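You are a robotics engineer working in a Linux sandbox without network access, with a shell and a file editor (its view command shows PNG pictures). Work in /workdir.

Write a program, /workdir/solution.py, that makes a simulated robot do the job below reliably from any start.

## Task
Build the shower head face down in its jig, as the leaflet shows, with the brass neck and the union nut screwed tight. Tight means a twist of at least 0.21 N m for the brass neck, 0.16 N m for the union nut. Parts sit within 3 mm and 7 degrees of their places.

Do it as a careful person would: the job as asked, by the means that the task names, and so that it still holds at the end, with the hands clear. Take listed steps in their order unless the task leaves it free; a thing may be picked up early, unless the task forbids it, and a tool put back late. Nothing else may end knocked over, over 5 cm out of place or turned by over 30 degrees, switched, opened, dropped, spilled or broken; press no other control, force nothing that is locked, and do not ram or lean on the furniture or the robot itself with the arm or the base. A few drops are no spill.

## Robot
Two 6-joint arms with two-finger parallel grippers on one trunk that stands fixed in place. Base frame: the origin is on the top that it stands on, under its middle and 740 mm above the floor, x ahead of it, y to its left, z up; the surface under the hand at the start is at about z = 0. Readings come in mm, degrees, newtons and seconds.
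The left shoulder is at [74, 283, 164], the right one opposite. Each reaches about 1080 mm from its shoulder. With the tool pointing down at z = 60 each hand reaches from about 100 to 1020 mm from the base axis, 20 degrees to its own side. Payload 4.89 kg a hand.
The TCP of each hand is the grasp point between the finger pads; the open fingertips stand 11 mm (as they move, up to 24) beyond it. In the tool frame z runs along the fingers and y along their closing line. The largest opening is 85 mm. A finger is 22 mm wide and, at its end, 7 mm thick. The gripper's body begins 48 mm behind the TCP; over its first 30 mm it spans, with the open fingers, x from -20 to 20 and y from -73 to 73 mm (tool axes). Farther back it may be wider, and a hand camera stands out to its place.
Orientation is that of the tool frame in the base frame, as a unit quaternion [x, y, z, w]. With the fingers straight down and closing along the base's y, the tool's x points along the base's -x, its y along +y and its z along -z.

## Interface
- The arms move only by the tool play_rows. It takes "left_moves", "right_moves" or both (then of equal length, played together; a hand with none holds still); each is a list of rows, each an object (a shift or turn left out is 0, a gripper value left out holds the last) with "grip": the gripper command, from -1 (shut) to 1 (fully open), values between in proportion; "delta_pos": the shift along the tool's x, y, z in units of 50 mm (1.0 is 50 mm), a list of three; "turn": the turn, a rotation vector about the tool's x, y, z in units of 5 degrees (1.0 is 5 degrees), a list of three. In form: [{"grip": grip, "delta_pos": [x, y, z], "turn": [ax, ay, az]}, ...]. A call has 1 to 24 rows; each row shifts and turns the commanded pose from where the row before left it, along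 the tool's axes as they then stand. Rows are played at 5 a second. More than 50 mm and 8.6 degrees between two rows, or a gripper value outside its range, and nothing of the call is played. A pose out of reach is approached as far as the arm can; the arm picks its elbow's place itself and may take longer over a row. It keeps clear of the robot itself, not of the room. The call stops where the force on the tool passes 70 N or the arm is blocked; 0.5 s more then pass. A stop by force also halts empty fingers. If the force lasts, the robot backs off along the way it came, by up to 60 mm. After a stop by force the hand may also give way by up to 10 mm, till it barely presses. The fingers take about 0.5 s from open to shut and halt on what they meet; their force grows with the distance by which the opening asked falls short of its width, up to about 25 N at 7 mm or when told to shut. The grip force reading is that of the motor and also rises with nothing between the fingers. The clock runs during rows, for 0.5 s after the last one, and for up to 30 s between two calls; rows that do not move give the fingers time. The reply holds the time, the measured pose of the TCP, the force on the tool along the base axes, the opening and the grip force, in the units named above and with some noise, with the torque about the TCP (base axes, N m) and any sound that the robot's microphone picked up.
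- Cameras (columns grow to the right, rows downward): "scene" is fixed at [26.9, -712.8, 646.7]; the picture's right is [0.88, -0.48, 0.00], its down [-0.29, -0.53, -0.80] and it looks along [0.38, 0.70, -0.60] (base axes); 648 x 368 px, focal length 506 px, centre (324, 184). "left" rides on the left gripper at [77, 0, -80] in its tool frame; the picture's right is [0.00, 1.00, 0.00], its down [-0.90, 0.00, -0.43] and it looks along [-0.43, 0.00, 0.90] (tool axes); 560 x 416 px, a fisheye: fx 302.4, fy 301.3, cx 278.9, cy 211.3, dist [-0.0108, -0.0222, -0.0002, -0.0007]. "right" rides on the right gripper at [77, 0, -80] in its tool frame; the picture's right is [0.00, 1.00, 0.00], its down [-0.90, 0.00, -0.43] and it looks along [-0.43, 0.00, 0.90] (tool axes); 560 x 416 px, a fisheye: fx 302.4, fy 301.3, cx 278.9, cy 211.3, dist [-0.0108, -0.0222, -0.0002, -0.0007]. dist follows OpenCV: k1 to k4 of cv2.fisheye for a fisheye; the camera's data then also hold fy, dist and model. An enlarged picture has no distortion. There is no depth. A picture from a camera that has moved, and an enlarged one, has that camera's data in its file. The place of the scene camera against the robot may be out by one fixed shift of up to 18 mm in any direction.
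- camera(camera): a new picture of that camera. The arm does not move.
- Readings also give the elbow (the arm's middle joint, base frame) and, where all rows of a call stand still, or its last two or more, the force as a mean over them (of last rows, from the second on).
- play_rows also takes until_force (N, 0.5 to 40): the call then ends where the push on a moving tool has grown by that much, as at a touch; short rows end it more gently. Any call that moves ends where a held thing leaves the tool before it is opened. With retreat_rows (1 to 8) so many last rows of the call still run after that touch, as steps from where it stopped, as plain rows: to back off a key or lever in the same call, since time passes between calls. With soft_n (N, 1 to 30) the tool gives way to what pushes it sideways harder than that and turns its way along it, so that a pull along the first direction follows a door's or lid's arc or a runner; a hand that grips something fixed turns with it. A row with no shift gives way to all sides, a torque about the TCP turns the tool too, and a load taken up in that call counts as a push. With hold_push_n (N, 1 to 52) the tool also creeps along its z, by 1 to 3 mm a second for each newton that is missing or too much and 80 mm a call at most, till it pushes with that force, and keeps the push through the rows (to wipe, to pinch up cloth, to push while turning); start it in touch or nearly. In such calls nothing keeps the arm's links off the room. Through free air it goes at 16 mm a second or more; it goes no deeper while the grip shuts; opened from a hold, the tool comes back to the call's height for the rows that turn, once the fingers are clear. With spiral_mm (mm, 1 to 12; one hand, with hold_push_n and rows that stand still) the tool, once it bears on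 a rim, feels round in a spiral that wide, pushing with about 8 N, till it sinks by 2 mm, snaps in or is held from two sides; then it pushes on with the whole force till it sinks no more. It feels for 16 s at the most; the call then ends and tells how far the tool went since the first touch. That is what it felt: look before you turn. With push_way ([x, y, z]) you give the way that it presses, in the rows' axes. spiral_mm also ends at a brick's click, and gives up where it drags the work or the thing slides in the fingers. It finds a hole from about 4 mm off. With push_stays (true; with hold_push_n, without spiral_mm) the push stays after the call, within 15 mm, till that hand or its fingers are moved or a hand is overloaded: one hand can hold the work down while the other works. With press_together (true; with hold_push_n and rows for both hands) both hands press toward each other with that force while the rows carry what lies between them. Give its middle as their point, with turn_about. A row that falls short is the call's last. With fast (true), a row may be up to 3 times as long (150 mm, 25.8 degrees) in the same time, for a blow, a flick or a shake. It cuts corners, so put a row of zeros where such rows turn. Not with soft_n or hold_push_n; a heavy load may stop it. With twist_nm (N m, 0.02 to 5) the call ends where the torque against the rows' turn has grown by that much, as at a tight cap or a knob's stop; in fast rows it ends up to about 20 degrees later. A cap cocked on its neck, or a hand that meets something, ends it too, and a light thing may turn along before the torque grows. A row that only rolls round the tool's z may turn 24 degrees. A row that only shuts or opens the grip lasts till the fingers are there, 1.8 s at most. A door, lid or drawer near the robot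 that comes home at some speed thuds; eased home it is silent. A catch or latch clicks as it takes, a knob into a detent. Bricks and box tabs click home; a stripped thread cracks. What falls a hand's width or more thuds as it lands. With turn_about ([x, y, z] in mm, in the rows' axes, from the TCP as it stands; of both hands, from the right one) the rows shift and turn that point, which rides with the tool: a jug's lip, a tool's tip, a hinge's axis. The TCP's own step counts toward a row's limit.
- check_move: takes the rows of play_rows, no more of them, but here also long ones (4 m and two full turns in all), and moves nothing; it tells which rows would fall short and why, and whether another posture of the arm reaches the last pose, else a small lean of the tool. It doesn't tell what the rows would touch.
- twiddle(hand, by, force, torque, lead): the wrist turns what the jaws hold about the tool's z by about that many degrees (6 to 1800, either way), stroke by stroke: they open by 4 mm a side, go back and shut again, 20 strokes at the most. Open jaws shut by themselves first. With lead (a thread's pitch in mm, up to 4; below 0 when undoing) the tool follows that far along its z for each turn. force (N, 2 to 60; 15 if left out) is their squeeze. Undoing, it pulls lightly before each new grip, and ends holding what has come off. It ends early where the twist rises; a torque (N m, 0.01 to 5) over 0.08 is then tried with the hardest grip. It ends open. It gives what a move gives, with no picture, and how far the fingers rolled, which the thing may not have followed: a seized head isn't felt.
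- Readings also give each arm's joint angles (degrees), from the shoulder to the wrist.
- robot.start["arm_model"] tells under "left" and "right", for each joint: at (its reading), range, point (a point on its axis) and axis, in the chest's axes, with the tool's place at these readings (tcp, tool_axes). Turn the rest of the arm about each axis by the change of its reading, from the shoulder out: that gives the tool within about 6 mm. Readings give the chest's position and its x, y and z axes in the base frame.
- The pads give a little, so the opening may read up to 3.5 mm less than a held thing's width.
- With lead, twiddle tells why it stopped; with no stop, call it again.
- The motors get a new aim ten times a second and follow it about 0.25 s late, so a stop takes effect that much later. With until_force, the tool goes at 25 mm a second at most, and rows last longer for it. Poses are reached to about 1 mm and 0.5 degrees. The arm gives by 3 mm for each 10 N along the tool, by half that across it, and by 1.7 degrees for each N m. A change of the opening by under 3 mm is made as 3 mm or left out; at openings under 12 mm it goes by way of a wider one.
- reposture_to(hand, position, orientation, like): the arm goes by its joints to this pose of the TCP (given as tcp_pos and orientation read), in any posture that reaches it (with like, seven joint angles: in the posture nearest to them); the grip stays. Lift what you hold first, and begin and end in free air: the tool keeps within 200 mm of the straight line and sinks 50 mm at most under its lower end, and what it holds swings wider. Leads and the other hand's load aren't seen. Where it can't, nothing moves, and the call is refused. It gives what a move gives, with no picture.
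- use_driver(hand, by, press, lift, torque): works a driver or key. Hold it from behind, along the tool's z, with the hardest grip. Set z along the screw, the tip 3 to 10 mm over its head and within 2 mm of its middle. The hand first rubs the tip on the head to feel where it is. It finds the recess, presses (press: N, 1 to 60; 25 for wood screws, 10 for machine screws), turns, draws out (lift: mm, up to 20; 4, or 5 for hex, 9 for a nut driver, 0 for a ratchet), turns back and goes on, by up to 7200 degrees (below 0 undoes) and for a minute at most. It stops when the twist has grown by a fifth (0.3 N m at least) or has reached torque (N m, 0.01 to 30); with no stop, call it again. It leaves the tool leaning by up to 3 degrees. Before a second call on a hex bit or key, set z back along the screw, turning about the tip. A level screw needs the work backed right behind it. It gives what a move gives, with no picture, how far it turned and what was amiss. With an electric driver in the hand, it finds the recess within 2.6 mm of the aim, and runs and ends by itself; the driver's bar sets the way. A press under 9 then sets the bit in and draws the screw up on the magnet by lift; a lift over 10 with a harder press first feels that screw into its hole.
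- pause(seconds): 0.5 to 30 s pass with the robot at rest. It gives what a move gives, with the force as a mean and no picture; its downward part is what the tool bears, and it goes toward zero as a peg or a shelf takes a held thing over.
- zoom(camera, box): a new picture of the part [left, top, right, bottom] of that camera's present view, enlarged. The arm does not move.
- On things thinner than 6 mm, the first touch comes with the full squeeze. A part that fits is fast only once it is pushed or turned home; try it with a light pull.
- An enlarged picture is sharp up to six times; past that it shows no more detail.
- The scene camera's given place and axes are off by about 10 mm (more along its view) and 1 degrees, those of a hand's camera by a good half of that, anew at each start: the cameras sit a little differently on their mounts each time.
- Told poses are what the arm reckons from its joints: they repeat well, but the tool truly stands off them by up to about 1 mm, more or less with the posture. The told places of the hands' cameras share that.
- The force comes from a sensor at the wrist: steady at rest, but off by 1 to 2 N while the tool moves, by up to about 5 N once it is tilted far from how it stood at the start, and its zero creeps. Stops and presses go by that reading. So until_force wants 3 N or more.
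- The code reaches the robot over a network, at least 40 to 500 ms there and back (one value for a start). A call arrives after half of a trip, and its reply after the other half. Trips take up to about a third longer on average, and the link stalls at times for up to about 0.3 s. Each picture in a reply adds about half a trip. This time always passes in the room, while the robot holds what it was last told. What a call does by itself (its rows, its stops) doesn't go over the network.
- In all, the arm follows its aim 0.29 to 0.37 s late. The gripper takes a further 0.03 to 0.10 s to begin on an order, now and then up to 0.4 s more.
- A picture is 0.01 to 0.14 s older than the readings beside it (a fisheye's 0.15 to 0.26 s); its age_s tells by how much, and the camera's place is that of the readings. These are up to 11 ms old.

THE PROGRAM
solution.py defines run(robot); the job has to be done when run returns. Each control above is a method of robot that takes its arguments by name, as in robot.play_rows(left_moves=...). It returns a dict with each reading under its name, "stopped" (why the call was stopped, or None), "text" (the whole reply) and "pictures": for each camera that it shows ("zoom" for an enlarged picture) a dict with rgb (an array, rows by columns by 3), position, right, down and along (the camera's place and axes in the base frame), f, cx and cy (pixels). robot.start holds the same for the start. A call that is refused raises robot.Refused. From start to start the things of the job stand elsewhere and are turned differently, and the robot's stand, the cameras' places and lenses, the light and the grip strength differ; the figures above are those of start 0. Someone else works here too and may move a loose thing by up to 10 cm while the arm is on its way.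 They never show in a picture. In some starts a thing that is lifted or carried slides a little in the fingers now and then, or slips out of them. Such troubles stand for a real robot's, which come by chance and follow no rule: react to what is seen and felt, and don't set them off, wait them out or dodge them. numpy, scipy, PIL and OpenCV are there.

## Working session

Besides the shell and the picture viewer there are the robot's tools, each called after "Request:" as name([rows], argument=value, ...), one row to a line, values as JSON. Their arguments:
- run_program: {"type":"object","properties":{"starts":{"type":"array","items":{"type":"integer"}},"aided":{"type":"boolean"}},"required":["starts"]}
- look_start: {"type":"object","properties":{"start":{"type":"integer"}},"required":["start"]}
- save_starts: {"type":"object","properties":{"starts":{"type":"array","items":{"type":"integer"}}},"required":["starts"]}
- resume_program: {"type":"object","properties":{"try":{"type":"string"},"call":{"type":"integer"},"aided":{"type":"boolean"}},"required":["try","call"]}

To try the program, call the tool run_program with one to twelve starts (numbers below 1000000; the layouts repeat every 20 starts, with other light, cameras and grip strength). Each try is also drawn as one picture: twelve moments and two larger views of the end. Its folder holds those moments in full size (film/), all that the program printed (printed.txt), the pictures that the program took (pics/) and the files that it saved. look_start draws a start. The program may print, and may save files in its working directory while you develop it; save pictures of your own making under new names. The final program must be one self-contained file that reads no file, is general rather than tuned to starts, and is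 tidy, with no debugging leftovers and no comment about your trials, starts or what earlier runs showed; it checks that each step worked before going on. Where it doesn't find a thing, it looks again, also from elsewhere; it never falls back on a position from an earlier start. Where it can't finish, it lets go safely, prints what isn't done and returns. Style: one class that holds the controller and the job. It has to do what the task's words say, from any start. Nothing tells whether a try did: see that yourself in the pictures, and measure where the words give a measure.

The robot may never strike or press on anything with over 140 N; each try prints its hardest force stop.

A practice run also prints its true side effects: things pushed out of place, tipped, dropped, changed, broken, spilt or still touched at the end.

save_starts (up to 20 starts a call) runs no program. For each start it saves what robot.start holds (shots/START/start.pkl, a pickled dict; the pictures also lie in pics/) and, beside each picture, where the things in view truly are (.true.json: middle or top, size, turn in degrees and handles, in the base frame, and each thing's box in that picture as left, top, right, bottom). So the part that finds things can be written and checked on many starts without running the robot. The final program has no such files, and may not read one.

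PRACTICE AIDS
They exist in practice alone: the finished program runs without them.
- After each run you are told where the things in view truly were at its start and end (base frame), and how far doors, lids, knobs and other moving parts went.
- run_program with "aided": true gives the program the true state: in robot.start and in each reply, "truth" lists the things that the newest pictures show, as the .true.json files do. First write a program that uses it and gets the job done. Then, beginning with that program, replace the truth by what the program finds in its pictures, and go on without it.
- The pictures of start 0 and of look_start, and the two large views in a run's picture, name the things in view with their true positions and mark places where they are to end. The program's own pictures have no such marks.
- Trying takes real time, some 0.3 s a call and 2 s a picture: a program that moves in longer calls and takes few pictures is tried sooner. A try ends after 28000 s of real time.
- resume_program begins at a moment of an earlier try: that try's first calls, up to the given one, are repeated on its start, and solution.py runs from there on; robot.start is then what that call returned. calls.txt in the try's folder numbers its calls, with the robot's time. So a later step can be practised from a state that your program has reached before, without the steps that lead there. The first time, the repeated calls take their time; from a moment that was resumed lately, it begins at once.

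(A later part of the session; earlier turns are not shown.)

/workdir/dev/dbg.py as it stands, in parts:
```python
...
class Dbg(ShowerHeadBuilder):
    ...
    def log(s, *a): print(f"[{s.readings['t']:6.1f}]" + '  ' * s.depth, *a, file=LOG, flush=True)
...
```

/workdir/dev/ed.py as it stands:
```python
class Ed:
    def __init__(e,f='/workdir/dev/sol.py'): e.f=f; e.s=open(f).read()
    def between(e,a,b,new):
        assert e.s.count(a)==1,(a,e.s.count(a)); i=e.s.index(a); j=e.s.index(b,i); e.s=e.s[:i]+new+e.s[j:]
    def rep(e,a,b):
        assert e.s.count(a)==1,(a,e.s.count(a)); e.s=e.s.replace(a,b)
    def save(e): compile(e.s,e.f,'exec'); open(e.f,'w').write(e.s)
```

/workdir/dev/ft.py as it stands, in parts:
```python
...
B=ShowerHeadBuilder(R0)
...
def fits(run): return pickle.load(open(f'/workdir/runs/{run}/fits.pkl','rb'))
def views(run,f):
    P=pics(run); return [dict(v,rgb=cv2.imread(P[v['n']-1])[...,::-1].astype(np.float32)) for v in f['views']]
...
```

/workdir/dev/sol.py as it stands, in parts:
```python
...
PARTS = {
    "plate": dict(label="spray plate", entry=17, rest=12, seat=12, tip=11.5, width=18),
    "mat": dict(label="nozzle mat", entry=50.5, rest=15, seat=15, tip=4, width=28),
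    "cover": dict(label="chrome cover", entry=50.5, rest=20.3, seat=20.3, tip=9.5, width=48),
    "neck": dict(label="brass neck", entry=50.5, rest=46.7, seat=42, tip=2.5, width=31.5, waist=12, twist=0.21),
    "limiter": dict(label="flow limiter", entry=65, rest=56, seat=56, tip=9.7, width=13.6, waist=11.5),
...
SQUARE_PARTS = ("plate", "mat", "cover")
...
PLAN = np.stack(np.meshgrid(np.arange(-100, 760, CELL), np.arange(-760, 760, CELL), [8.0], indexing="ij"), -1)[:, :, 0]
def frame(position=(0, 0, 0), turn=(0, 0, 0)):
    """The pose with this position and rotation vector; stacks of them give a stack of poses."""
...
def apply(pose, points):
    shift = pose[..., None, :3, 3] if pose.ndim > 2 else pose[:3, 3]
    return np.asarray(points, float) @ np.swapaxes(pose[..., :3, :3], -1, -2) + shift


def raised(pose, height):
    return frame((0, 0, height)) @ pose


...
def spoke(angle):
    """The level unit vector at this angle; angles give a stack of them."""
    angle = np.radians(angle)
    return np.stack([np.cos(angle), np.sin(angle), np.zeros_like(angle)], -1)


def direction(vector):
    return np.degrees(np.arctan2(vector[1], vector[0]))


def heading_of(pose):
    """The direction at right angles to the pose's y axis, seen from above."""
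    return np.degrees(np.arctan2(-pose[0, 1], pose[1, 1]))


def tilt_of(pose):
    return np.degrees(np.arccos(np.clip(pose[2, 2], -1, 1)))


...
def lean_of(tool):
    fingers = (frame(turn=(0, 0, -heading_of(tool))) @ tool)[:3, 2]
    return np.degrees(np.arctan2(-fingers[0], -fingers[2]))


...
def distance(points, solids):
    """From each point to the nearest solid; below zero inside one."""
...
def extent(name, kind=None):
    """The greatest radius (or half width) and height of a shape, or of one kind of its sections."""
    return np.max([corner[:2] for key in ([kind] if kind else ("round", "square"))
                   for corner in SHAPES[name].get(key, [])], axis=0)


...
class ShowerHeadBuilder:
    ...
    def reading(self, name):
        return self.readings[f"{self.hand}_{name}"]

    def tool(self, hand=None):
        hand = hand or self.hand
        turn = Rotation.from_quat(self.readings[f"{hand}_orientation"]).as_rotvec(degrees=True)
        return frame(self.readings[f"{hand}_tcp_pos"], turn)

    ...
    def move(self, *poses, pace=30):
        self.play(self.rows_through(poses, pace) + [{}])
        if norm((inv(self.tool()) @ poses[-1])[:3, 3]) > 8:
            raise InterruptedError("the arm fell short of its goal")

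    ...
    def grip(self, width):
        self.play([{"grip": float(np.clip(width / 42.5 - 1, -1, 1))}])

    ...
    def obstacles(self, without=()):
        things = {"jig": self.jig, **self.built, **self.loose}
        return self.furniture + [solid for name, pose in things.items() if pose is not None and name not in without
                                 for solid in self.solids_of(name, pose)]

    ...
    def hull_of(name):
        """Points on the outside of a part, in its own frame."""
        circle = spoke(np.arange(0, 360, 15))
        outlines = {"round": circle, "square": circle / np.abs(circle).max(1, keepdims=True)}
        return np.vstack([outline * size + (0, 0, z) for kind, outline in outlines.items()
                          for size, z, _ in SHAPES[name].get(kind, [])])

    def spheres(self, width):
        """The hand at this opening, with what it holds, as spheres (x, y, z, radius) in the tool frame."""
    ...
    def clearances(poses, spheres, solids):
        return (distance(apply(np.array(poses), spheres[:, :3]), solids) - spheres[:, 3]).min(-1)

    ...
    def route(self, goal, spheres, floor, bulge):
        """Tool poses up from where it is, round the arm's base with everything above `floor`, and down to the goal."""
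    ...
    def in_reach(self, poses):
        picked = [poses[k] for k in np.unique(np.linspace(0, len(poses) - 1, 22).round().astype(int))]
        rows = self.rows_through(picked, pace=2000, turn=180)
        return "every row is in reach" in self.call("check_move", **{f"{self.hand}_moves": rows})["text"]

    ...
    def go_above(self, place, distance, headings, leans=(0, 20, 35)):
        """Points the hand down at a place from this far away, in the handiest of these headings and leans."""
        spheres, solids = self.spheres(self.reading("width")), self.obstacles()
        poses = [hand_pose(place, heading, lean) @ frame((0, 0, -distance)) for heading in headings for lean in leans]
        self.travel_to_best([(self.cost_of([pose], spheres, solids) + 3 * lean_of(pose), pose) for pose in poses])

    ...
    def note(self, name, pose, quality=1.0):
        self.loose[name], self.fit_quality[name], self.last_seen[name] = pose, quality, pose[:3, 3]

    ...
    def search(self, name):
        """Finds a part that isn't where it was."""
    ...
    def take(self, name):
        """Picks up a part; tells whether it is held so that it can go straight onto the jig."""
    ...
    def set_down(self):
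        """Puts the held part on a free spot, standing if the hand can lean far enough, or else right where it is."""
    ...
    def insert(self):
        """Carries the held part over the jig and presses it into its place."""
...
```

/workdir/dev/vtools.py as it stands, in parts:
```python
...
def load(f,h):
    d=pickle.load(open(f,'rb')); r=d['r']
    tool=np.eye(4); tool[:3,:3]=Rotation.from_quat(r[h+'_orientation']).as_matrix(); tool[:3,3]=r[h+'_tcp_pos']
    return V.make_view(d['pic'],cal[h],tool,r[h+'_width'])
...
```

View /workdir/tmp/m.png

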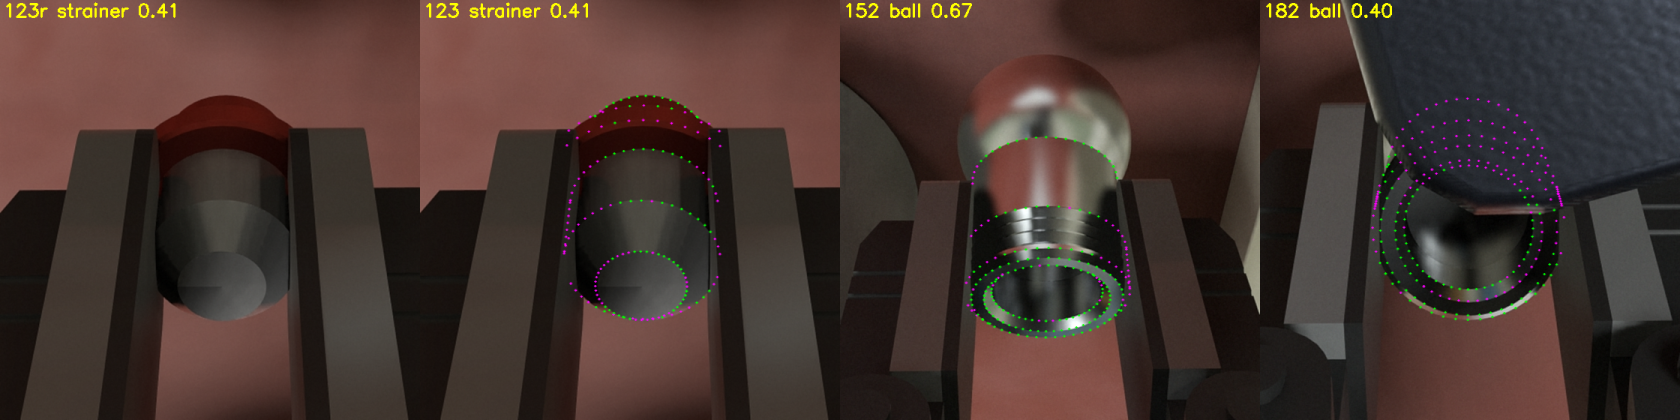

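```bash
cd /workdir && cat > dev/plan.py <<'EOF'
# offline planner stress test with a kinematic stand-in for the robot and perfect sight
import sys,glob,pickle,re,os,time; sys.path.insert(0,'/workdir/dev')
from sol import *
np.set_printoptions(suppress=True, precision=0)
class Fake(ShowerHeadBuilder):
    def __init__(s,st):
        s.__dict__.update(pickle.loads(pickle.dumps(st))); s.sections={}; s.log=[]; s.low=99
    def call(s,control,**kw):
        if control=='check_move': return {'text':'every row is in reach'}
        if control=='play_rows':
            T=s.tool()
            for r in kw[f'{s.hand}_moves']:
                T=T@frame(np.array(r.get('delta_pos',(0,0,0)))*50,np.array(r.get('turn',(0,0,0)))*5)
                if 'grip' in r: s.readings[f'{s.hand}_width']=PARTS[s.name]['width'] if r['grip']==-1 else 42.5*(r['grip']+1)
                if 'delta_pos' in r: s.low=min(s.low,s.clearances([T],s.spheres(s.reading('width')),s.furniture)[0])
            s.readings[f'{s.hand}_tcp_pos']=T[:3,3]; s.readings[f'{s.hand}_orientation']=Rotation.from_matrix(T[:3,:3]).as_quat()
        return {'stopped':None}
    def zoom(s,p): return None
    def locate(s,name,views,expected,*a,**k): return expected,1
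    def measure_hold(s): return True
    def let_go(s): s.put=s.tool()@s.held[1]; super().let_go()
    def examine(s,name,point,rivals=()):
        s.grip(85)
        for turns in (range(0, 360, 30), (-90, -60, 60, 90)):
            try: s.go_above(point,160 if name in SQUARE_PARTS else 130,heading_of(s.tool())+np.array(turns))
            except InterruptedError: s.log.append('noview')
        p=raised(s.put,4)
        if tilt_of(p)<20: p=frame(p[:3,3]*(1,1,0),(0,0,heading_of(p)))
        else: p=lying(name,apply(p,(0,0,10)),direction(p[:3,2]))
        s.note(name,p)
    def line_up(s,goal): raise StopIteration
    def see_jig(s,*a): return s.jig
def lying(name,at,head):
    p=frame(turn=(0,0,head))@frame(turn=(0,dict(neck=103,limiter=90,ball=95,nut=90,strainer=112)[name],0))@frame((0,0,-extent(name)[1]/2))
    return frame((*at[:2],-apply(p,Fake.hull_of(name))[:,2].min()))@p
def states():
    out={}
    for d in sorted(glob.glob('/workdir/runs/02[68]*')):
        S=sorted(glob.glob(d+'/state*.pkl'),key=lambda f:int(re.search(r'state(\d+)',f).group(1)))
        if S:
            st=pickle.load(open(S[0],'rb')); st['jig_views']={}; st['lenses']={}
            if len(st['loose'])==8: out[int(d.split('start')[1])%20]=st
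    return out
def trial(st,name,pose):
    b=Fake(st); b.name=name
    for n in PARTS:
        if n==name: break
        b.loose.pop(n); b.built[n]=raised(b.jig,PARTS[n]['seat'])
    b.loose.pop(name)
    if distance(apply(pose,b.hull_of(name)),b.obstacles()).min()<GAP: return None
    b.note(name,pose)
    for k in range(5):
        try:
            if b.take(name): b.insert()
            else: b.set_down()
        except StopIteration: return 'ok',k,b.low,b.log
        except InterruptedError as e: return str(e),k,b.low,b.log
    return 'loop',5,b.low,b.log
GAP=8
if __name__=='__main__':
    rng=np.random.default_rng(int(sys.argv[1])); mode=sys.argv[2]; ST=states(); t0=time.time(); n=0; tally={}
    while time.time()-t0<float(sys.argv[3]):
        lay=rng.choice(list(ST)); st=ST[lay]; name=rng.choice(list(PARTS)[3 if mode=='lie' else 0:])
        at=st['loose'][name][:3,3]+spoke(rng.uniform(0,360))*rng.uniform(0,100)
        if at[0]<-30: continue
        pose=lying(name,at,rng.uniform(0,360)) if mode=='lie' else frame(at,(0,0,rng.uniform(0,90)))
        r=trial(st,str(name),pose)
        if r is None: continue
        tally[r[:2]]=tally.get(r[:2],0)+1
        if r[0]!='ok' or r[2]<1 or r[3]: print(lay,name,at[:2],'h%.0f'%(direction(pose[:3,2]) if mode=='lie' else heading_of(pose)),r[0],r[1],'low%.1f'%r[2],*r[3],flush=True)
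    print(len(ST),tally)
EOF
(OMP_NUM_THREADS=1 python3 dev/plan.py 1 up 280 > tmp/b0.txt 2>&1 &  OMP_NUM_THREADS=1 python3 dev/plan.py 2 up 280 > tmp/b1.txt 2>&1; wait); cat tmp/b0.txt tmp/b1.txt | tail -50
```

```text
6 strainer [91. 15.] h25 neither hand can get at it 0 low99.0
18 neck [  28. -193.] h77 loop 5 low11.5
20 {('ok', 0): 523, ('ok', 1): 135, ('neither hand can get at it', 0): 1, ('loop', 5): 1}
9 nut [107. -22.] h56 loop 5 low11.4
18 neck [   9. -216.] h25 loop 5 low12.2
15 neck [ 92. -45.] h48 loop 5 low14.2
2 ball [72. 47.] h20 loop 5 low6.3
20 {('ok', 0): 283, ('ok', 1): 81, ('loop', 5): 4}
```

```bash
cd /workdir && cat > tmp/e.py <<'EOF'
import sys; sys.path.insert(0,'dev')
from ed import Ed
e=Ed()
e.between('    def travel(self, goal','    def try_travel','''    @staticmethod
    def is_clear(way, room):
        """Whether a way has room enough all along; less will do near its ends, where things are taken and left."""
        from_start, from_goal = (norm(np.array(way)[:, :2, 3] - end[:2, 3], axis=1) for end in (way[0], way[-1]))
        at_start = max(room[from_start < 5].min(), min(room[0], 4))
        return (room >= np.minimum(np.minimum(at_start + 0.1 * from_start, room[-1] + 0.1 * from_goal) - 1.5, 11)).all()

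    def travel(self, goal, then=()):
        """Takes a low, clear way to a goal from which the poses `then` are in reach; False if there is none."""
        spheres, solids, refused = self.spheres(self.reading("width")), self.obstacles(), 0
        for floor in CARRY_HEIGHTS:
            for bulge in (0, -60, 60, -130, 130):
                way = self.route(goal, spheres, floor, bulge)
                if not self.is_clear(way, self.clearances(way, spheres, solids)):
                    continue
                if self.in_reach(way + list(then)):
                    self.move(*way[1:])
                    return True
                refused += 1
                if refused == 3:
                    return False
        return False

''')
e.rep('CARRY_HEIGHT = 52\n','CARRY_HEIGHTS = (52, 77, 112, 172, 292, 22)  # in the order tried; the last leads out from under the trunk\n')
e.rep("(PLAN[..., 0] > 0)","(PLAN[..., 0] > -45)")
e.rep("finger = (abs(x) < 12) & (back > -1) & (out > 0) &","finger = (abs(x) < 12) & (back > -1) & (out > -0.7) &")
e.save()
EOF
python3 tmp/e.py; cat > tmp/c.py <<'EOF'
import sys; sys.path.insert(0,'/workdir/dev')
from plan import *
import plan
ST=states(); plan.GAP=0
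for lay,name,at,h in ((6,'strainer',(91,15),25),(18,'neck',(28,-193),77),(9,'nut',(107,-22),56),(18,'neck',(9,-216),25),(15,'neck',(92,-45),48),(2,'ball',(72,47),20)):
    take=Fake.take; L=[]
    def t(s,n):
        r=take(s,n); L.append(f"{s.hand[0]} lean{lean_of(s.tool()):.0f} head{heading_of(s.tool()):.0f} at{s.tool()[:2,3]}"); return r
    Fake.take=t; print(lay,name,at,trial(ST[lay],name,frame((*at,0),(0,0,h))),L[:3]); Fake.take=take
EOF
python3 tmp/c.py; cat > tmp/d.py <<'EOF'
import sys; sys.path.insert(0,'/workdir/dev')
from anyt import *
R={}
for run in ('028_start46','028_start41','026_start30','028_start47','028_start52','028_start57'):
    for f in fits(run):
        if f.get('axes') is not None:
            p,q=B.locate(f['name'],views(run,f),f['expected'],f['spans'],f['spread'],f['others'],f['axes']); R.setdefault(f['name'],[]).append((f['q'],q,norm((p-f['pose'])[:3,3])))
for n,v in R.items(): v=np.array(v); print(n,'old min %.2f mean %.2f  new min %.2f mean %.2f  shift max %.2f'%(v[:,0].min(),v[:,0].mean(),v[:,1].min(),v[:,1].mean(),v[:,2].max()))
EOF
python3 tmp/d.py
```

```text
6 strainer (91, 15) ('neither hand can get at it', 0, 99, []) []
18 neck (28, -193) ('loop', 5, np.float64(11.486486130460992), []) ['r lean20 head62 at[  30. -190.]', 'r lean20 head15 at[128. -15.]', 'r lean20 head15 at[128. -15.]']
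9 nut (107, -22) ('ok', 1, np.float64(6.773643256579708), []) ['r lean20 head-4 at[111. -22.]', 'r lean-0 head135 at[148. -16.]']
18 neck (9, -216) ('loop', 5, np.float64(14.468952039776545), []) ['r lean20 head85 at[   9. -212.]', 'r lean20 head15 at[128. -15.]', 'r lean20 head15 at[128. -15.]']
15 neck (92, -45) ('ok', 1, np.float64(7.170243151643481), []) ['r lean30 head-42 at[ 97. -49.]', 'r lean-0 head90 at[124. -64.]']
2 ball (72, 47) ('loop', 5, np.float64(6.1920650906404955), []) ['l lean-20 head-100 at[73. 51.]', 'l lean-20 head-100 at[73. 51.]', 'l lean-20 head-100 at[73. 51.]']
plate old min 0.56 mean 0.79  new min 0.50 mean 0.80  shift max 3.47
mat old min 0.55 mean 0.77  new min 0.56 mean 0.78  shift max 0.04
cover old min 0.63 mean 0.78  new min 0.63 mean 0.77  shift max 1.09
neck old min 0.82 mean 0.85  new min 0.82 mean 0.85  shift max 0.00
limiter old min 0.70 mean 0.76  new min 0.78 mean 0.83  shift max 0.03
ball old min 0.62 mean 0.65  new min 0.64 mean 0.71  shift max 0.06
nut old min 0.74 mean 0.78  new min 0.74 mean 0.78  shift max 0.05
strainer old min 0.41 mean 0.45  new min 0.48 mean 0.51  shift max 0.44
```

```bash
cd /workdir; ls; ls dev; wc -l dev/sol.py; sed -n 1,420p dev/sol.py
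```

```text
__pycache__
dev
pics
runs
shots
solution.py
start0
tmp
__pycache__
anyt.py
base.py
base2.py
base3.py
cal1.py
cal2.py
dbg.py
ds.py
e1.py
e2.py
e3.py
e4.py
e5.py
e6.py
e7.py
e8.py
e9.py
ed.py
ft.py
geo.py
lg.sh
m1.py
m2.py
m3.py
m4.py
marg.py
mk.sh
mont.py
plan.py
s1.py
s2.py
sol.py
sol_v1.py
sol_v2.py
sol_v3.py
sol_v4.py
sp.py
t1.py
t2.py
t3.py
t4.py
t5.py
t6.py
t7.py
t8.py
t9.py
tri.py
vis.py
vtools.py
1280 dev/sol.py
"""Builds the shower head face down in its jig.

The hand cameras find the jig, the leaflet and the parts by fitting models of their edges to enlarged pictures.
Each part is taken by the nearer hand, measured in the fingers, lined up over the jig, pressed home and inspected.
A part that can't be taken from straight above, or that has fallen over, is first stood on a free spot.
Lengths are in mm, angles in degrees, and poses are 4 x 4 matrices in the base frame.
"""
from contextlib import suppress
from itertools import chain

import cv2
import numpy as np
from numpy.linalg import inv, norm
from scipy import ndimage
from scipy.optimize import least_squares
from scipy.spatial.transform import Rotation

# The parts in the leaflet's order.  Heights are those of the part's foot over the table: `entry` where it may first
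# meet what is built, `rest` where a push leaves it and `seat` where it ends.  `tip` is the height of the fingertips
# over the foot, `width` the opening they hold it with, `waist` the height at which it is held when it has fallen
# over, and `twist` how tight it is screwed (N m).
PARTS = {
    "plate": dict(label="spray plate", entry=17, rest=12, seat=12, tip=11.5, width=18),
    "mat": dict(label="nozzle mat", entry=50.5, rest=15, seat=15, tip=4, width=28),
    "cover": dict(label="chrome cover", entry=50.5, rest=20.3, seat=20.3, tip=9.5, width=48),
    "neck": dict(label="brass neck", entry=50.5, rest=46.7, seat=42, tip=2.5, width=31.5, waist=12, twist=0.21),
    "limiter": dict(label="flow limiter", entry=65, rest=56, seat=56, tip=9.7, width=13.6, waist=11.5),
    "ball": dict(label="swivel ball", entry=73, rest=64.5, seat=64.5, tip=16.4, width=20.1, waist=27),
    "nut": dict(label="union nut", entry=97.5, rest=61.7, seat=57, tip=4, width=37.7, waist=13, twist=0.16),
    "strainer": dict(label="inlet strainer", entry=97.5, rest=90, seat=90, tip=10.2, width=13.3, waist=11),
}
SQUARE_PARTS = ("plate", "mat", "cover")
THREAD_PITCH = 1.5

# Half sections, with the origin in the middle of the foot.  `round` is turned about z and `square` is swept round
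# a square (`longer` along y); each lists (radius or half width, height, mark).  A corner marked 1 shows as an edge,
# one marked 2 only when the part has fallen over.  `dots` gives the height and radius of the nozzles.
SHAPES = {
    "jig": dict(square=[(0, 0, 0), (68.2, 0, 1), (68.2, 17, 1), (0, 17, 0)], longer=7.0),
    "plate": dict(round=[(0, 3, 0), (9, 3, 0), (9, 37, 1), (7.6, 38.5, 1), (0, 38.5, 0)],
                  square=[(0, 0, 0), (50, 0, 0), (50, 7.6, 1), (47.7, 7.6, 1), (46, 3, 0), (0, 3, 0)],
                  dots=(3.2, 1.75)),
    "mat": dict(round=[(9.5, 0, 0), (15, 0, 0), (15, 12.5, 1), (14, 13.5, 0), (9.5, 13.5, 1)],
                square=[(15, 0, 0), (45.6, 0, 0), (45.6, 3, 1), (15, 3, 0)], dots=(3.1, 1.9)),
    "cover": dict(round=[(9.5, 0, 0), (24, 0, 0), (24, 19.6, 1), (22, 21.6, 1), (9.5, 21.6, 1)],
                  square=[(24, 0, 0), (50, 0, 0), (50, 2, 1), (24, 2, 0)]),
    "neck": dict(round=[(0, 12, 0), (8.8, 12, 0), (8.8, 1.3, 0), (10.6, 0, 2), (15.9, 0, 2), (15.9, 8.6, 2),
                        (15.9, 13, 2), (13.9, 13.5, 0), (13.9, 22, 1), (12.9, 23, 1), (8.6, 23, 1), (7.4, 21.8, 1),
                        (7.4, 14, 0), (0, 14, 0)]),
    "limiter": dict(round=[(0, 0, 0), (5.7, 0, 2), (7, 1, 1), (7, 3, 1), (7, 4.8, 1), (7, 16, 1), (6, 17, 1),
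                           (4, 17.2, 1), (0, 17.2, 0)]),
    "ball": dict(round=[(0, 12, 0), (8.5, 12, 0), (8.5, 0, 2), (10.3, 0, 2), (12, 3.5, 0), (12.5, 7.2, 0),
                        (11.9, 11, 0), (10, 14.9, 1), (10, 26, 0), (10.4, 26.2, 1), (10.4, 32.2, 1), (9.5, 33, 1),
                        (7.9, 33, 1), (7, 32, 1), (7, 24.5, 0), (0, 24.5, 0)]),
    "nut": dict(round=[(14, 1, 0), (15.4, 0, 2), (18.9, 0, 2), (18.9, 20.6, 2), (18.8, 24, 0), (17.9, 25, 1),
                       (11, 25, 1), (11, 23, 0), (14, 20, 0)]),
    "strainer": dict(round=[(0, 0, 0), (5.4, 0, 2), (6.4, 1, 1), (6.4, 7.4, 2), (10, 7.4, 1), (10, 9.6, 1), (7, 10, 1),
                            (7, 17, 1), (4, 20, 1), (0, 20, 0)]),
}
FALLEN = 45  # the tilt from which a part counts as fallen over
GOOD_FIT = 0.36  # the share of a model's outline that has to be found where the thing is expected
SURE_FIT = 0.5  # the same where something else could be taken for it

SIDES = {"left": 1, "right": -1}
WRIST_LENGTH = 242  # from the TCP back to the middle of the wrist
ARM_OFFSET = 137  # from the plane that an arm swings in to its wrist and shoulder
NEAREST_WRIST = 268  # the least distance of a wrist from its arm's base
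LEANS = (-42, 60)  # how far the hand can lean with its fingertips at the table
CARRY_HEIGHTS = (52, 77, 112, 172, 292, 22)  # in the order tried; the last leads out from under the trunk
SURVEY_HEIGHT = 340
SURVEY_VIEWS = ((400, 60, 12), (420, 340, 12), (260, 150, 20), (380, 400, 35))  # x, y to the hand's side, lean
PARKING = (380, 400)
LEAFLET_FOOT = (20, 210)  # the half size of the strip along the leaflet's foot by which it is found
MOST_STEPS = 120
MOST_TROUBLES = 20

CELL = 2.0
PLAN = np.stack(np.meshgrid(np.arange(-100, 760, CELL), np.arange(-760, 760, CELL), [8.0], indexing="ij"), -1)[:, :, 0]


def frame(position=(0, 0, 0), turn=(0, 0, 0)):
    """The pose with this position and rotation vector; stacks of them give a stack of poses."""
    position, turn = np.broadcast_arrays(np.asarray(position, float), np.asarray(turn, float))
    pose = np.tile(np.eye(4), position.shape[:-1] + (1, 1))
    pose[..., :3, :3] = Rotation.from_rotvec(turn.copy(), degrees=True).as_matrix()
    pose[..., :3, 3] = position
    return pose


def as_pose(step):
    return frame(step[..., :3], step[..., 3:])


def as_step(pose):
    return np.r_[pose[:3, 3], Rotation.from_matrix(pose[:3, :3]).as_rotvec(degrees=True)]


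def apply(pose, points):
    shift = pose[..., None, :3, 3] if pose.ndim > 2 else pose[:3, 3]
    return np.asarray(points, float) @ np.swapaxes(pose[..., :3, :3], -1, -2) + shift


def raised(pose, height):
    return frame((0, 0, height)) @ pose


def wrap(angle, period=360):
    return (angle + period / 2) % period - period / 2


def spoke(angle):
    """The level unit vector at this angle; angles give a stack of them."""
    angle = np.radians(angle)
    return np.stack([np.cos(angle), np.sin(angle), np.zeros_like(angle)], -1)


def direction(vector):
    return np.degrees(np.arctan2(vector[1], vector[0]))


def heading_of(pose):
    """The direction at right angles to the pose's y axis, seen from above."""
    return np.degrees(np.arctan2(-pose[0, 1], pose[1, 1]))


def tilt_of(pose):
    return np.degrees(np.arccos(np.clip(pose[2, 2], -1, 1)))


def hand_pose(position, heading=0.0, lean=0.0):
    """A tool pose with a level closing line; the wrist leans toward the heading, and the camera sits opposite."""
    return frame(position, (0, 0, heading)) @ frame(turn=(0, 180 + lean, 0))


def lean_of(tool):
    fingers = (frame(turn=(0, 0, -heading_of(tool))) @ tool)[:3, 2]
    return np.degrees(np.arctan2(-fingers[0], -fingers[2]))


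def tip_reach(width):
    """How far the fingertips stand beyond the TCP at this opening."""
    return np.sqrt(57.2 ** 2 - (width / 2 - 5) ** 2) - 32.4


def prism(pose, low, high, half=(0, 0), radius=0):
    """A solid between two heights of a pose; its section is a rectangle grown by a radius."""
    return pose @ frame((0, 0, (low + high) / 2)), np.array([*half, (high - low) / 2], float), radius


def rod(start, end, radius):
    way = np.subtract(end, start, dtype=float)
    turn = Rotation.align_vectors([way], [(0, 0, 1)])[0].as_rotvec(degrees=True)
    return prism(frame(start, turn), 0, norm(way), radius=radius)


def distance(points, solids):
    """From each point to the nearest solid; below zero inside one."""
    nearest = np.full(points.shape[:-1], np.inf)
    for pose, half, radius in solids:
        beyond = np.abs(apply(inv(pose), points)) - half
        across = norm(np.maximum(beyond[..., :2], 0), axis=-1) + np.minimum(beyond[..., :2].max(-1), 0) - radius
        gap = np.hypot(np.maximum(across, 0), np.maximum(beyond[..., 2], 0))
        nearest = np.minimum(nearest, gap + np.minimum(np.maximum(across, beyond[..., 2]), 0))
    return nearest


def extent(name, kind=None):
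    """The greatest radius (or half width) and height of a shape, or of one kind of its sections."""
    return np.max([corner[:2] for key in ([kind] if kind else ("round", "square"))
                   for corner in SHAPES[name].get(key, [])], axis=0)


def sample(image, pixels):
    pixels = pixels.astype(np.float32)
    return cv2.remap(image, pixels[..., 0], pixels[..., 1], cv2.INTER_LINEAR, borderMode=cv2.BORDER_REPLICATE)


def project(view, points):
    local = (points - view["pose"][:3, 3]) @ view["pose"][:3, :3]
    if view["dist"] is None:
        return local[..., :2] / np.maximum(local[..., 2:], 1) * view["focal"] + view["centre"]
    off = np.maximum(norm(local[..., :2], axis=-1, keepdims=True), 1e-9)
    angle = np.arctan2(off, local[..., 2:])
    bent = angle * np.polyval([*view["dist"][::-1], 1], np.minimum(angle, 1.3) ** 2)
    return local[..., :2] / off * bent * view["focal"] + view["centre"]


class ShowerHeadBuilder:
    """The controller and the job.  A step that went wrong raises InterruptedError and is tried again;
    RuntimeError means that the job can't go on."""

    def __init__(self, robot):
        self.robot = robot
        self.readings = dict(robot.start)
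        self.bases = {hand: np.array(robot.start["arm_model"][hand]["point"][0][:2], float) for hand in SIDES}
        self.mounts = {hand: np.eye(4) for hand in SIDES}  # each camera's true pose in its told one
        self.lenses = {}  # each hand camera's latest whole view
        self.sections = {}
        self.jig = None
        self.body = [prism(frame(), 0, 52, radius=53), prism(frame(), 50, 85, (48, 24)),
                     prism(frame((-27, 0, 0)), 83, 106, (113, 30)), rod((15, 0, 100), (-110, 0, 600), 24),
                     *[prism(frame((*base, 0)), 0, 230, radius=76) for base in self.bases.values()]]
        self.furniture = self.body  # later also the leaflet and the walls
        self.loose = {}  # the pose of each part that is known to lie somewhere
        self.fit_quality = {}
        self.last_seen = {}
        self.built = {}
        self.jig_views = {}  # by the number of parts built: the hand that last looked at the jig, and its views
        self.shaken = False  # whether something went wrong since the top of what is built was last seen
        self.hand = "right"  # the hand at work
        self.held = None  # the name of the part in that hand, and its pose in the tool frame

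    # ---------------------------------------------------------------- the robot's controls

    def call(self, control, **arguments):
        try:
            reply = getattr(self.robot, control)(**arguments)
        except self.robot.Refused as refusal:
            raise InterruptedError(f"{control} was refused: {refusal}") from refusal
        self.readings.update(reply)
        return reply

    def reading(self, name):
        return self.readings[f"{self.hand}_{name}"]

    def tool(self, hand=None):
        hand = hand or self.hand
        turn = Rotation.from_quat(self.readings[f"{hand}_orientation"]).as_rotvec(degrees=True)
        return frame(self.readings[f"{hand}_tcp_pos"], turn)

    def play(self, rows, **options):
        """Plays rows on the working hand, and tells whether they ended early at a touch that was asked for."""
        for first in range(0, len(rows), 24):
            stopped = self.call("play_rows", **{f"{self.hand}_moves": rows[first:first + 24]}, **options)["stopped"]
            self.check_hold(stopped)
            if stopped and not options:
                raise InterruptedError(stopped)
            if stopped:
                return True
        return False

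    def check_hold(self, stopped=None):
        if self.held and (self.reading("width") < 6 or "left the tool" in (stopped or "")):
            self.last_seen[self.held[0]] = (self.tool() @ self.held[1])[:3, 3]
            self.held = None
            raise InterruptedError("it slipped out of the fingers")

    def rows_through(self, poses, pace, turn=8):
        rows, last = [], self.tool()
        for pose in poses:
            start, step = last, as_step(inv(last) @ pose)
            count = int(np.ceil(max(norm(step[:3]) / pace, norm(step[3:]) / turn, 1)))
            for share in np.arange(1, count + 1) / count:
                reached = start @ as_pose(step * share)
                row, last = as_step(inv(last) @ reached), reached
                rows.append({"delta_pos": (row[:3] / 50).tolist(), "turn": (row[3:] / 5).tolist()})
        return rows

    def move(self, *poses, pace=30):
        self.play(self.rows_through(poses, pace) + [{}])
        if norm((inv(self.tool()) @ poses[-1])[:3, 3]) > 8:
            raise InterruptedError("the arm fell short of its goal")

    def rise(self, height):
        self.move(raised(self.tool(), height), pace=20)

    def feel_to(self, pose, force=4):
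        """Goes to a pose, gently; gives the distance that was left where something was touched."""
        touched = self.play(self.rows_through([pose], 4), until_force=force)
        return norm((inv(self.tool()) @ pose)[:3, 3]) if touched else 0.0

    def grip(self, width):
        self.play([{"grip": float(np.clip(width / 42.5 - 1, -1, 1))}])

    def let_go(self):
        name, held = self.held
        self.held = None
        self.last_seen[name] = apply(self.tool() @ held, (0, 0, extent(name)[1] / 2))
        self.grip(self.reading("width") + 16)
        self.rise(45)

    # ---------------------------------------------------------------- moving clear of things

    def solids_of(self, name, pose):
        solids = []
        if "round" in SHAPES[name]:
            radius, height = extent(name, "round")
            solids.append(prism(pose, 0, height, radius=radius + 1))
        if "square" in SHAPES[name]:
            half, height = extent(name, "square")
            solids.append(prism(pose, 0, height, (half, half + SHAPES[name].get("longer", 0))))
        return solids

    def obstacles(self, without=()):
        things = {"jig": self.jig, **self.built, **self.loose}
        return self.furniture + [solid for name, pose in things.items() if pose is not None and name not in without
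                                 for solid in self.solids_of(name, pose)]

    @staticmethod
    def hull_of(name):
        """Points on the outside of a part, in its own frame."""
        circle = spoke(np.arange(0, 360, 15))
        outlines = {"round": circle, "square": circle / np.abs(circle).max(1, keepdims=True)}
        return np.vstack([outline * size + (0, 0, z) for kind, outline in outlines.items()
                          for size, z, _ in SHAPES[name].get(kind, [])])

    def spheres(self, width):
        """The hand at this opening, with what it holds, as spheres (x, y, z, radius) in the tool frame."""
        tip, half = tip_reach(width), width / 2
        spheres = [(x, side * (half + 4 + 0.25 * back), tip - back, 4 + 0.1 * back)
                   for x in (-7, 0, 7) for side in (-1, 1) for back in (4, 12, 20, 28, 38)]
        spheres += [(x, y * min(half + out, 66), z, 11) for x in (-9, 9) for y in (-1, -0.6, -0.2, 0.2, 0.6, 1)
                    for out, z in ((18, -28), (36, -45), (45, -60), (45, -76))]
        spheres += [(x, y, -100, 20) for x in (-38, 55, 80) for y in (-10, 10)]
        spheres += [(0, 0, -z, 40 if z < 200 else 56) for z in range(105, 300, 25)]
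        if self.held:
            spheres += [(*point, 0) for point in apply(self.held[1], self.hull_of(self.held[0]))]
        return np.array(spheres)

    @staticmethod
    def clearances(poses, spheres, solids):
        return (distance(apply(np.array(poses), spheres[:, :3]), solids) - spheres[:, 3]).min(-1)

    @staticmethod
    def lowest(pose, spheres):
        return (apply(pose, spheres[:, :3])[:, 2] - spheres[:, 3]).min()

    def bearing(self, hand, radius, azimuth):
        """The direction that an arm points in when its wrist stands at this place round its base."""
        return azimuth + SIDES[hand] * np.degrees(np.arcsin(min(ARM_OFFSET / radius, 1)))

    def posture(self, hand, tool):
        """The radius and azimuth of the wrist round its base, and the roll and lean of the tool."""
        wrist = apply(tool, (0, 0, -WRIST_LENGTH))[:2] - self.bases[hand]
        radius, azimuth = norm(wrist), direction(wrist)
        return np.array([radius, azimuth, wrap(heading_of(tool) - self.bearing(hand, radius, azimuth)), lean_of(tool)])

    def route(self, goal, spheres, floor, bulge):
        """Tool poses up from where it is, round the arm's base with everything above `floor`, and down to the goal."""
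        start = self.tool()
        first, last = self.posture(self.hand, start), self.posture(self.hand, goal)
        change = np.abs(last - first)
        length = np.hypot(change[0] + 2 * abs(bulge), np.radians(change[1]) * max(first[0], last[0]))
        crossing = []
        for share in np.linspace(0, 1, int(max(length / 20, (change[1:].sum()) / 6)) + 2):
            radius, azimuth, roll, lean = first + share * (last - first)
            radius = max(radius + bulge * np.sin(np.pi * share), min(first[0], last[0], NEAREST_WRIST))
            wrist = self.bases[self.hand] + radius * spoke(azimuth)[:2]
            pose = hand_pose((*wrist, 0), self.bearing(self.hand, radius, azimuth) + roll, lean)
            pose = pose @ frame((0, 0, WRIST_LENGTH))
            ramps = [end[2, 3] - max(norm(end[:2, 3] - pose[:2, 3]) - 90, 0) for end in (start, goal)]
            crossing.append(raised(pose, max(floor - self.lowest(pose, spheres), max(ramps) - pose[2, 3])))
        up, down = np.arange(0, (crossing[0] - start)[2, 3], 20), np.arange(0, (crossing[-1] - goal)[2, 3], 20)
        return [raised(start, z) for z in up] + crossing + [raised(goal, z) for z in down[:0:-1]] + [goal]

    def in_reach(self, poses):
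        picked = [poses[k] for k in np.unique(np.linspace(0, len(poses) - 1, 22).round().astype(int))]
        rows = self.rows_through(picked, pace=2000, turn=180)
        return "every row is in reach" in self.call("check_move", **{f"{self.hand}_moves": rows})["text"]

    @staticmethod
    def is_clear(way, room):
        """Whether a way has room enough all along; less will do near its ends, where things are taken and left."""
        from_start, from_goal = (norm(np.array(way)[:, :2, 3] - end[:2, 3], axis=1) for end in (way[0], way[-1]))
        at_start = max(room[from_start < 5].min(), min(room[0], 4))
        return (room >= np.minimum(np.minimum(at_start + 0.1 * from_start, room[-1] + 0.1 * from_goal) - 1.5, 11)).all()

    def travel(self, goal, then=()):
        """Takes a low, clear way to a goal from which the poses `then` are in reach; False if there is none."""
        spheres, solids, refused = self.spheres(self.reading("width")), self.obstacles(), 0
        for floor in CARRY_HEIGHTS:
            for bulge in (0, -60, 60, -130, 130):
                way = self.route(goal, spheres, floor, bulge)
                if not self.is_clear(way, self.clearances(way, spheres, solids)):
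                    continue
                if self.in_reach(way + list(then)):
                    self.move(*way[1:])
                    return True
                refused += 1
                if refused == 3:
                    return False
        return False

    def try_travel(self, options, hover=0):
        """Goes to `hover` above the cheapest of these (cost, tool pose) that is in reach; gives that pose, if any."""
        for cost, pose in sorted(options, key=lambda option: option[0])[:20]:
            if cost < np.inf and self.travel(raised(pose, hover), [pose]):
                return pose
        return None

    def travel_to_best(self, options):
        if (pose := self.try_travel(options)) is None:
            raise InterruptedError("the hand found no clear way")
        return pose

    def cost_of(self, poses, spheres, solids):
        """How awkward a tool pose is, with the others on its way in; infinite where it can't be taken."""
        radius, _, roll, _ = self.posture(self.hand, poses[0])
        if radius < NEAREST_WRIST or abs(roll) > 160:
            return np.inf
        room = self.clearances(poses, spheres, solids).min()
        cramped = 4 * max(14 - room, 0) + 30 * max(5 - room, 0) + max(290 - radius, 0) / 2
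        return np.inf if room < 1 else cramped + abs(roll) / 15 + max(abs(roll) - 130, 0)

    def go_above(self, place, distance, headings, leans=(0, 20, 35)):
        """Points the hand down at a place from this far away, in the handiest of these headings and leans."""
        spheres, solids = self.spheres(self.reading("width")), self.obstacles()
        poses = [hand_pose(place, heading, lean) @ frame((0, 0, -distance)) for heading in headings for lean in leans]
        self.travel_to_best([(self.cost_of([pose], spheres, solids) + 3 * lean_of(pose), pose) for pose in poses])

    @staticmethod
    def hands_by_nearness(point):
        return sorted(SIDES, key=lambda hand: -SIDES[hand] * point[1])

    def use_nearer_hand(self, point):
        self.use(self.hands_by_nearness(point)[0])

    def park(self):
        goal = hand_pose((PARKING[0], SIDES[self.hand] * PARKING[1], SURVEY_HEIGHT))
        if norm(goal[:3, 3] - self.tool()[:3, 3]) > 30:
```

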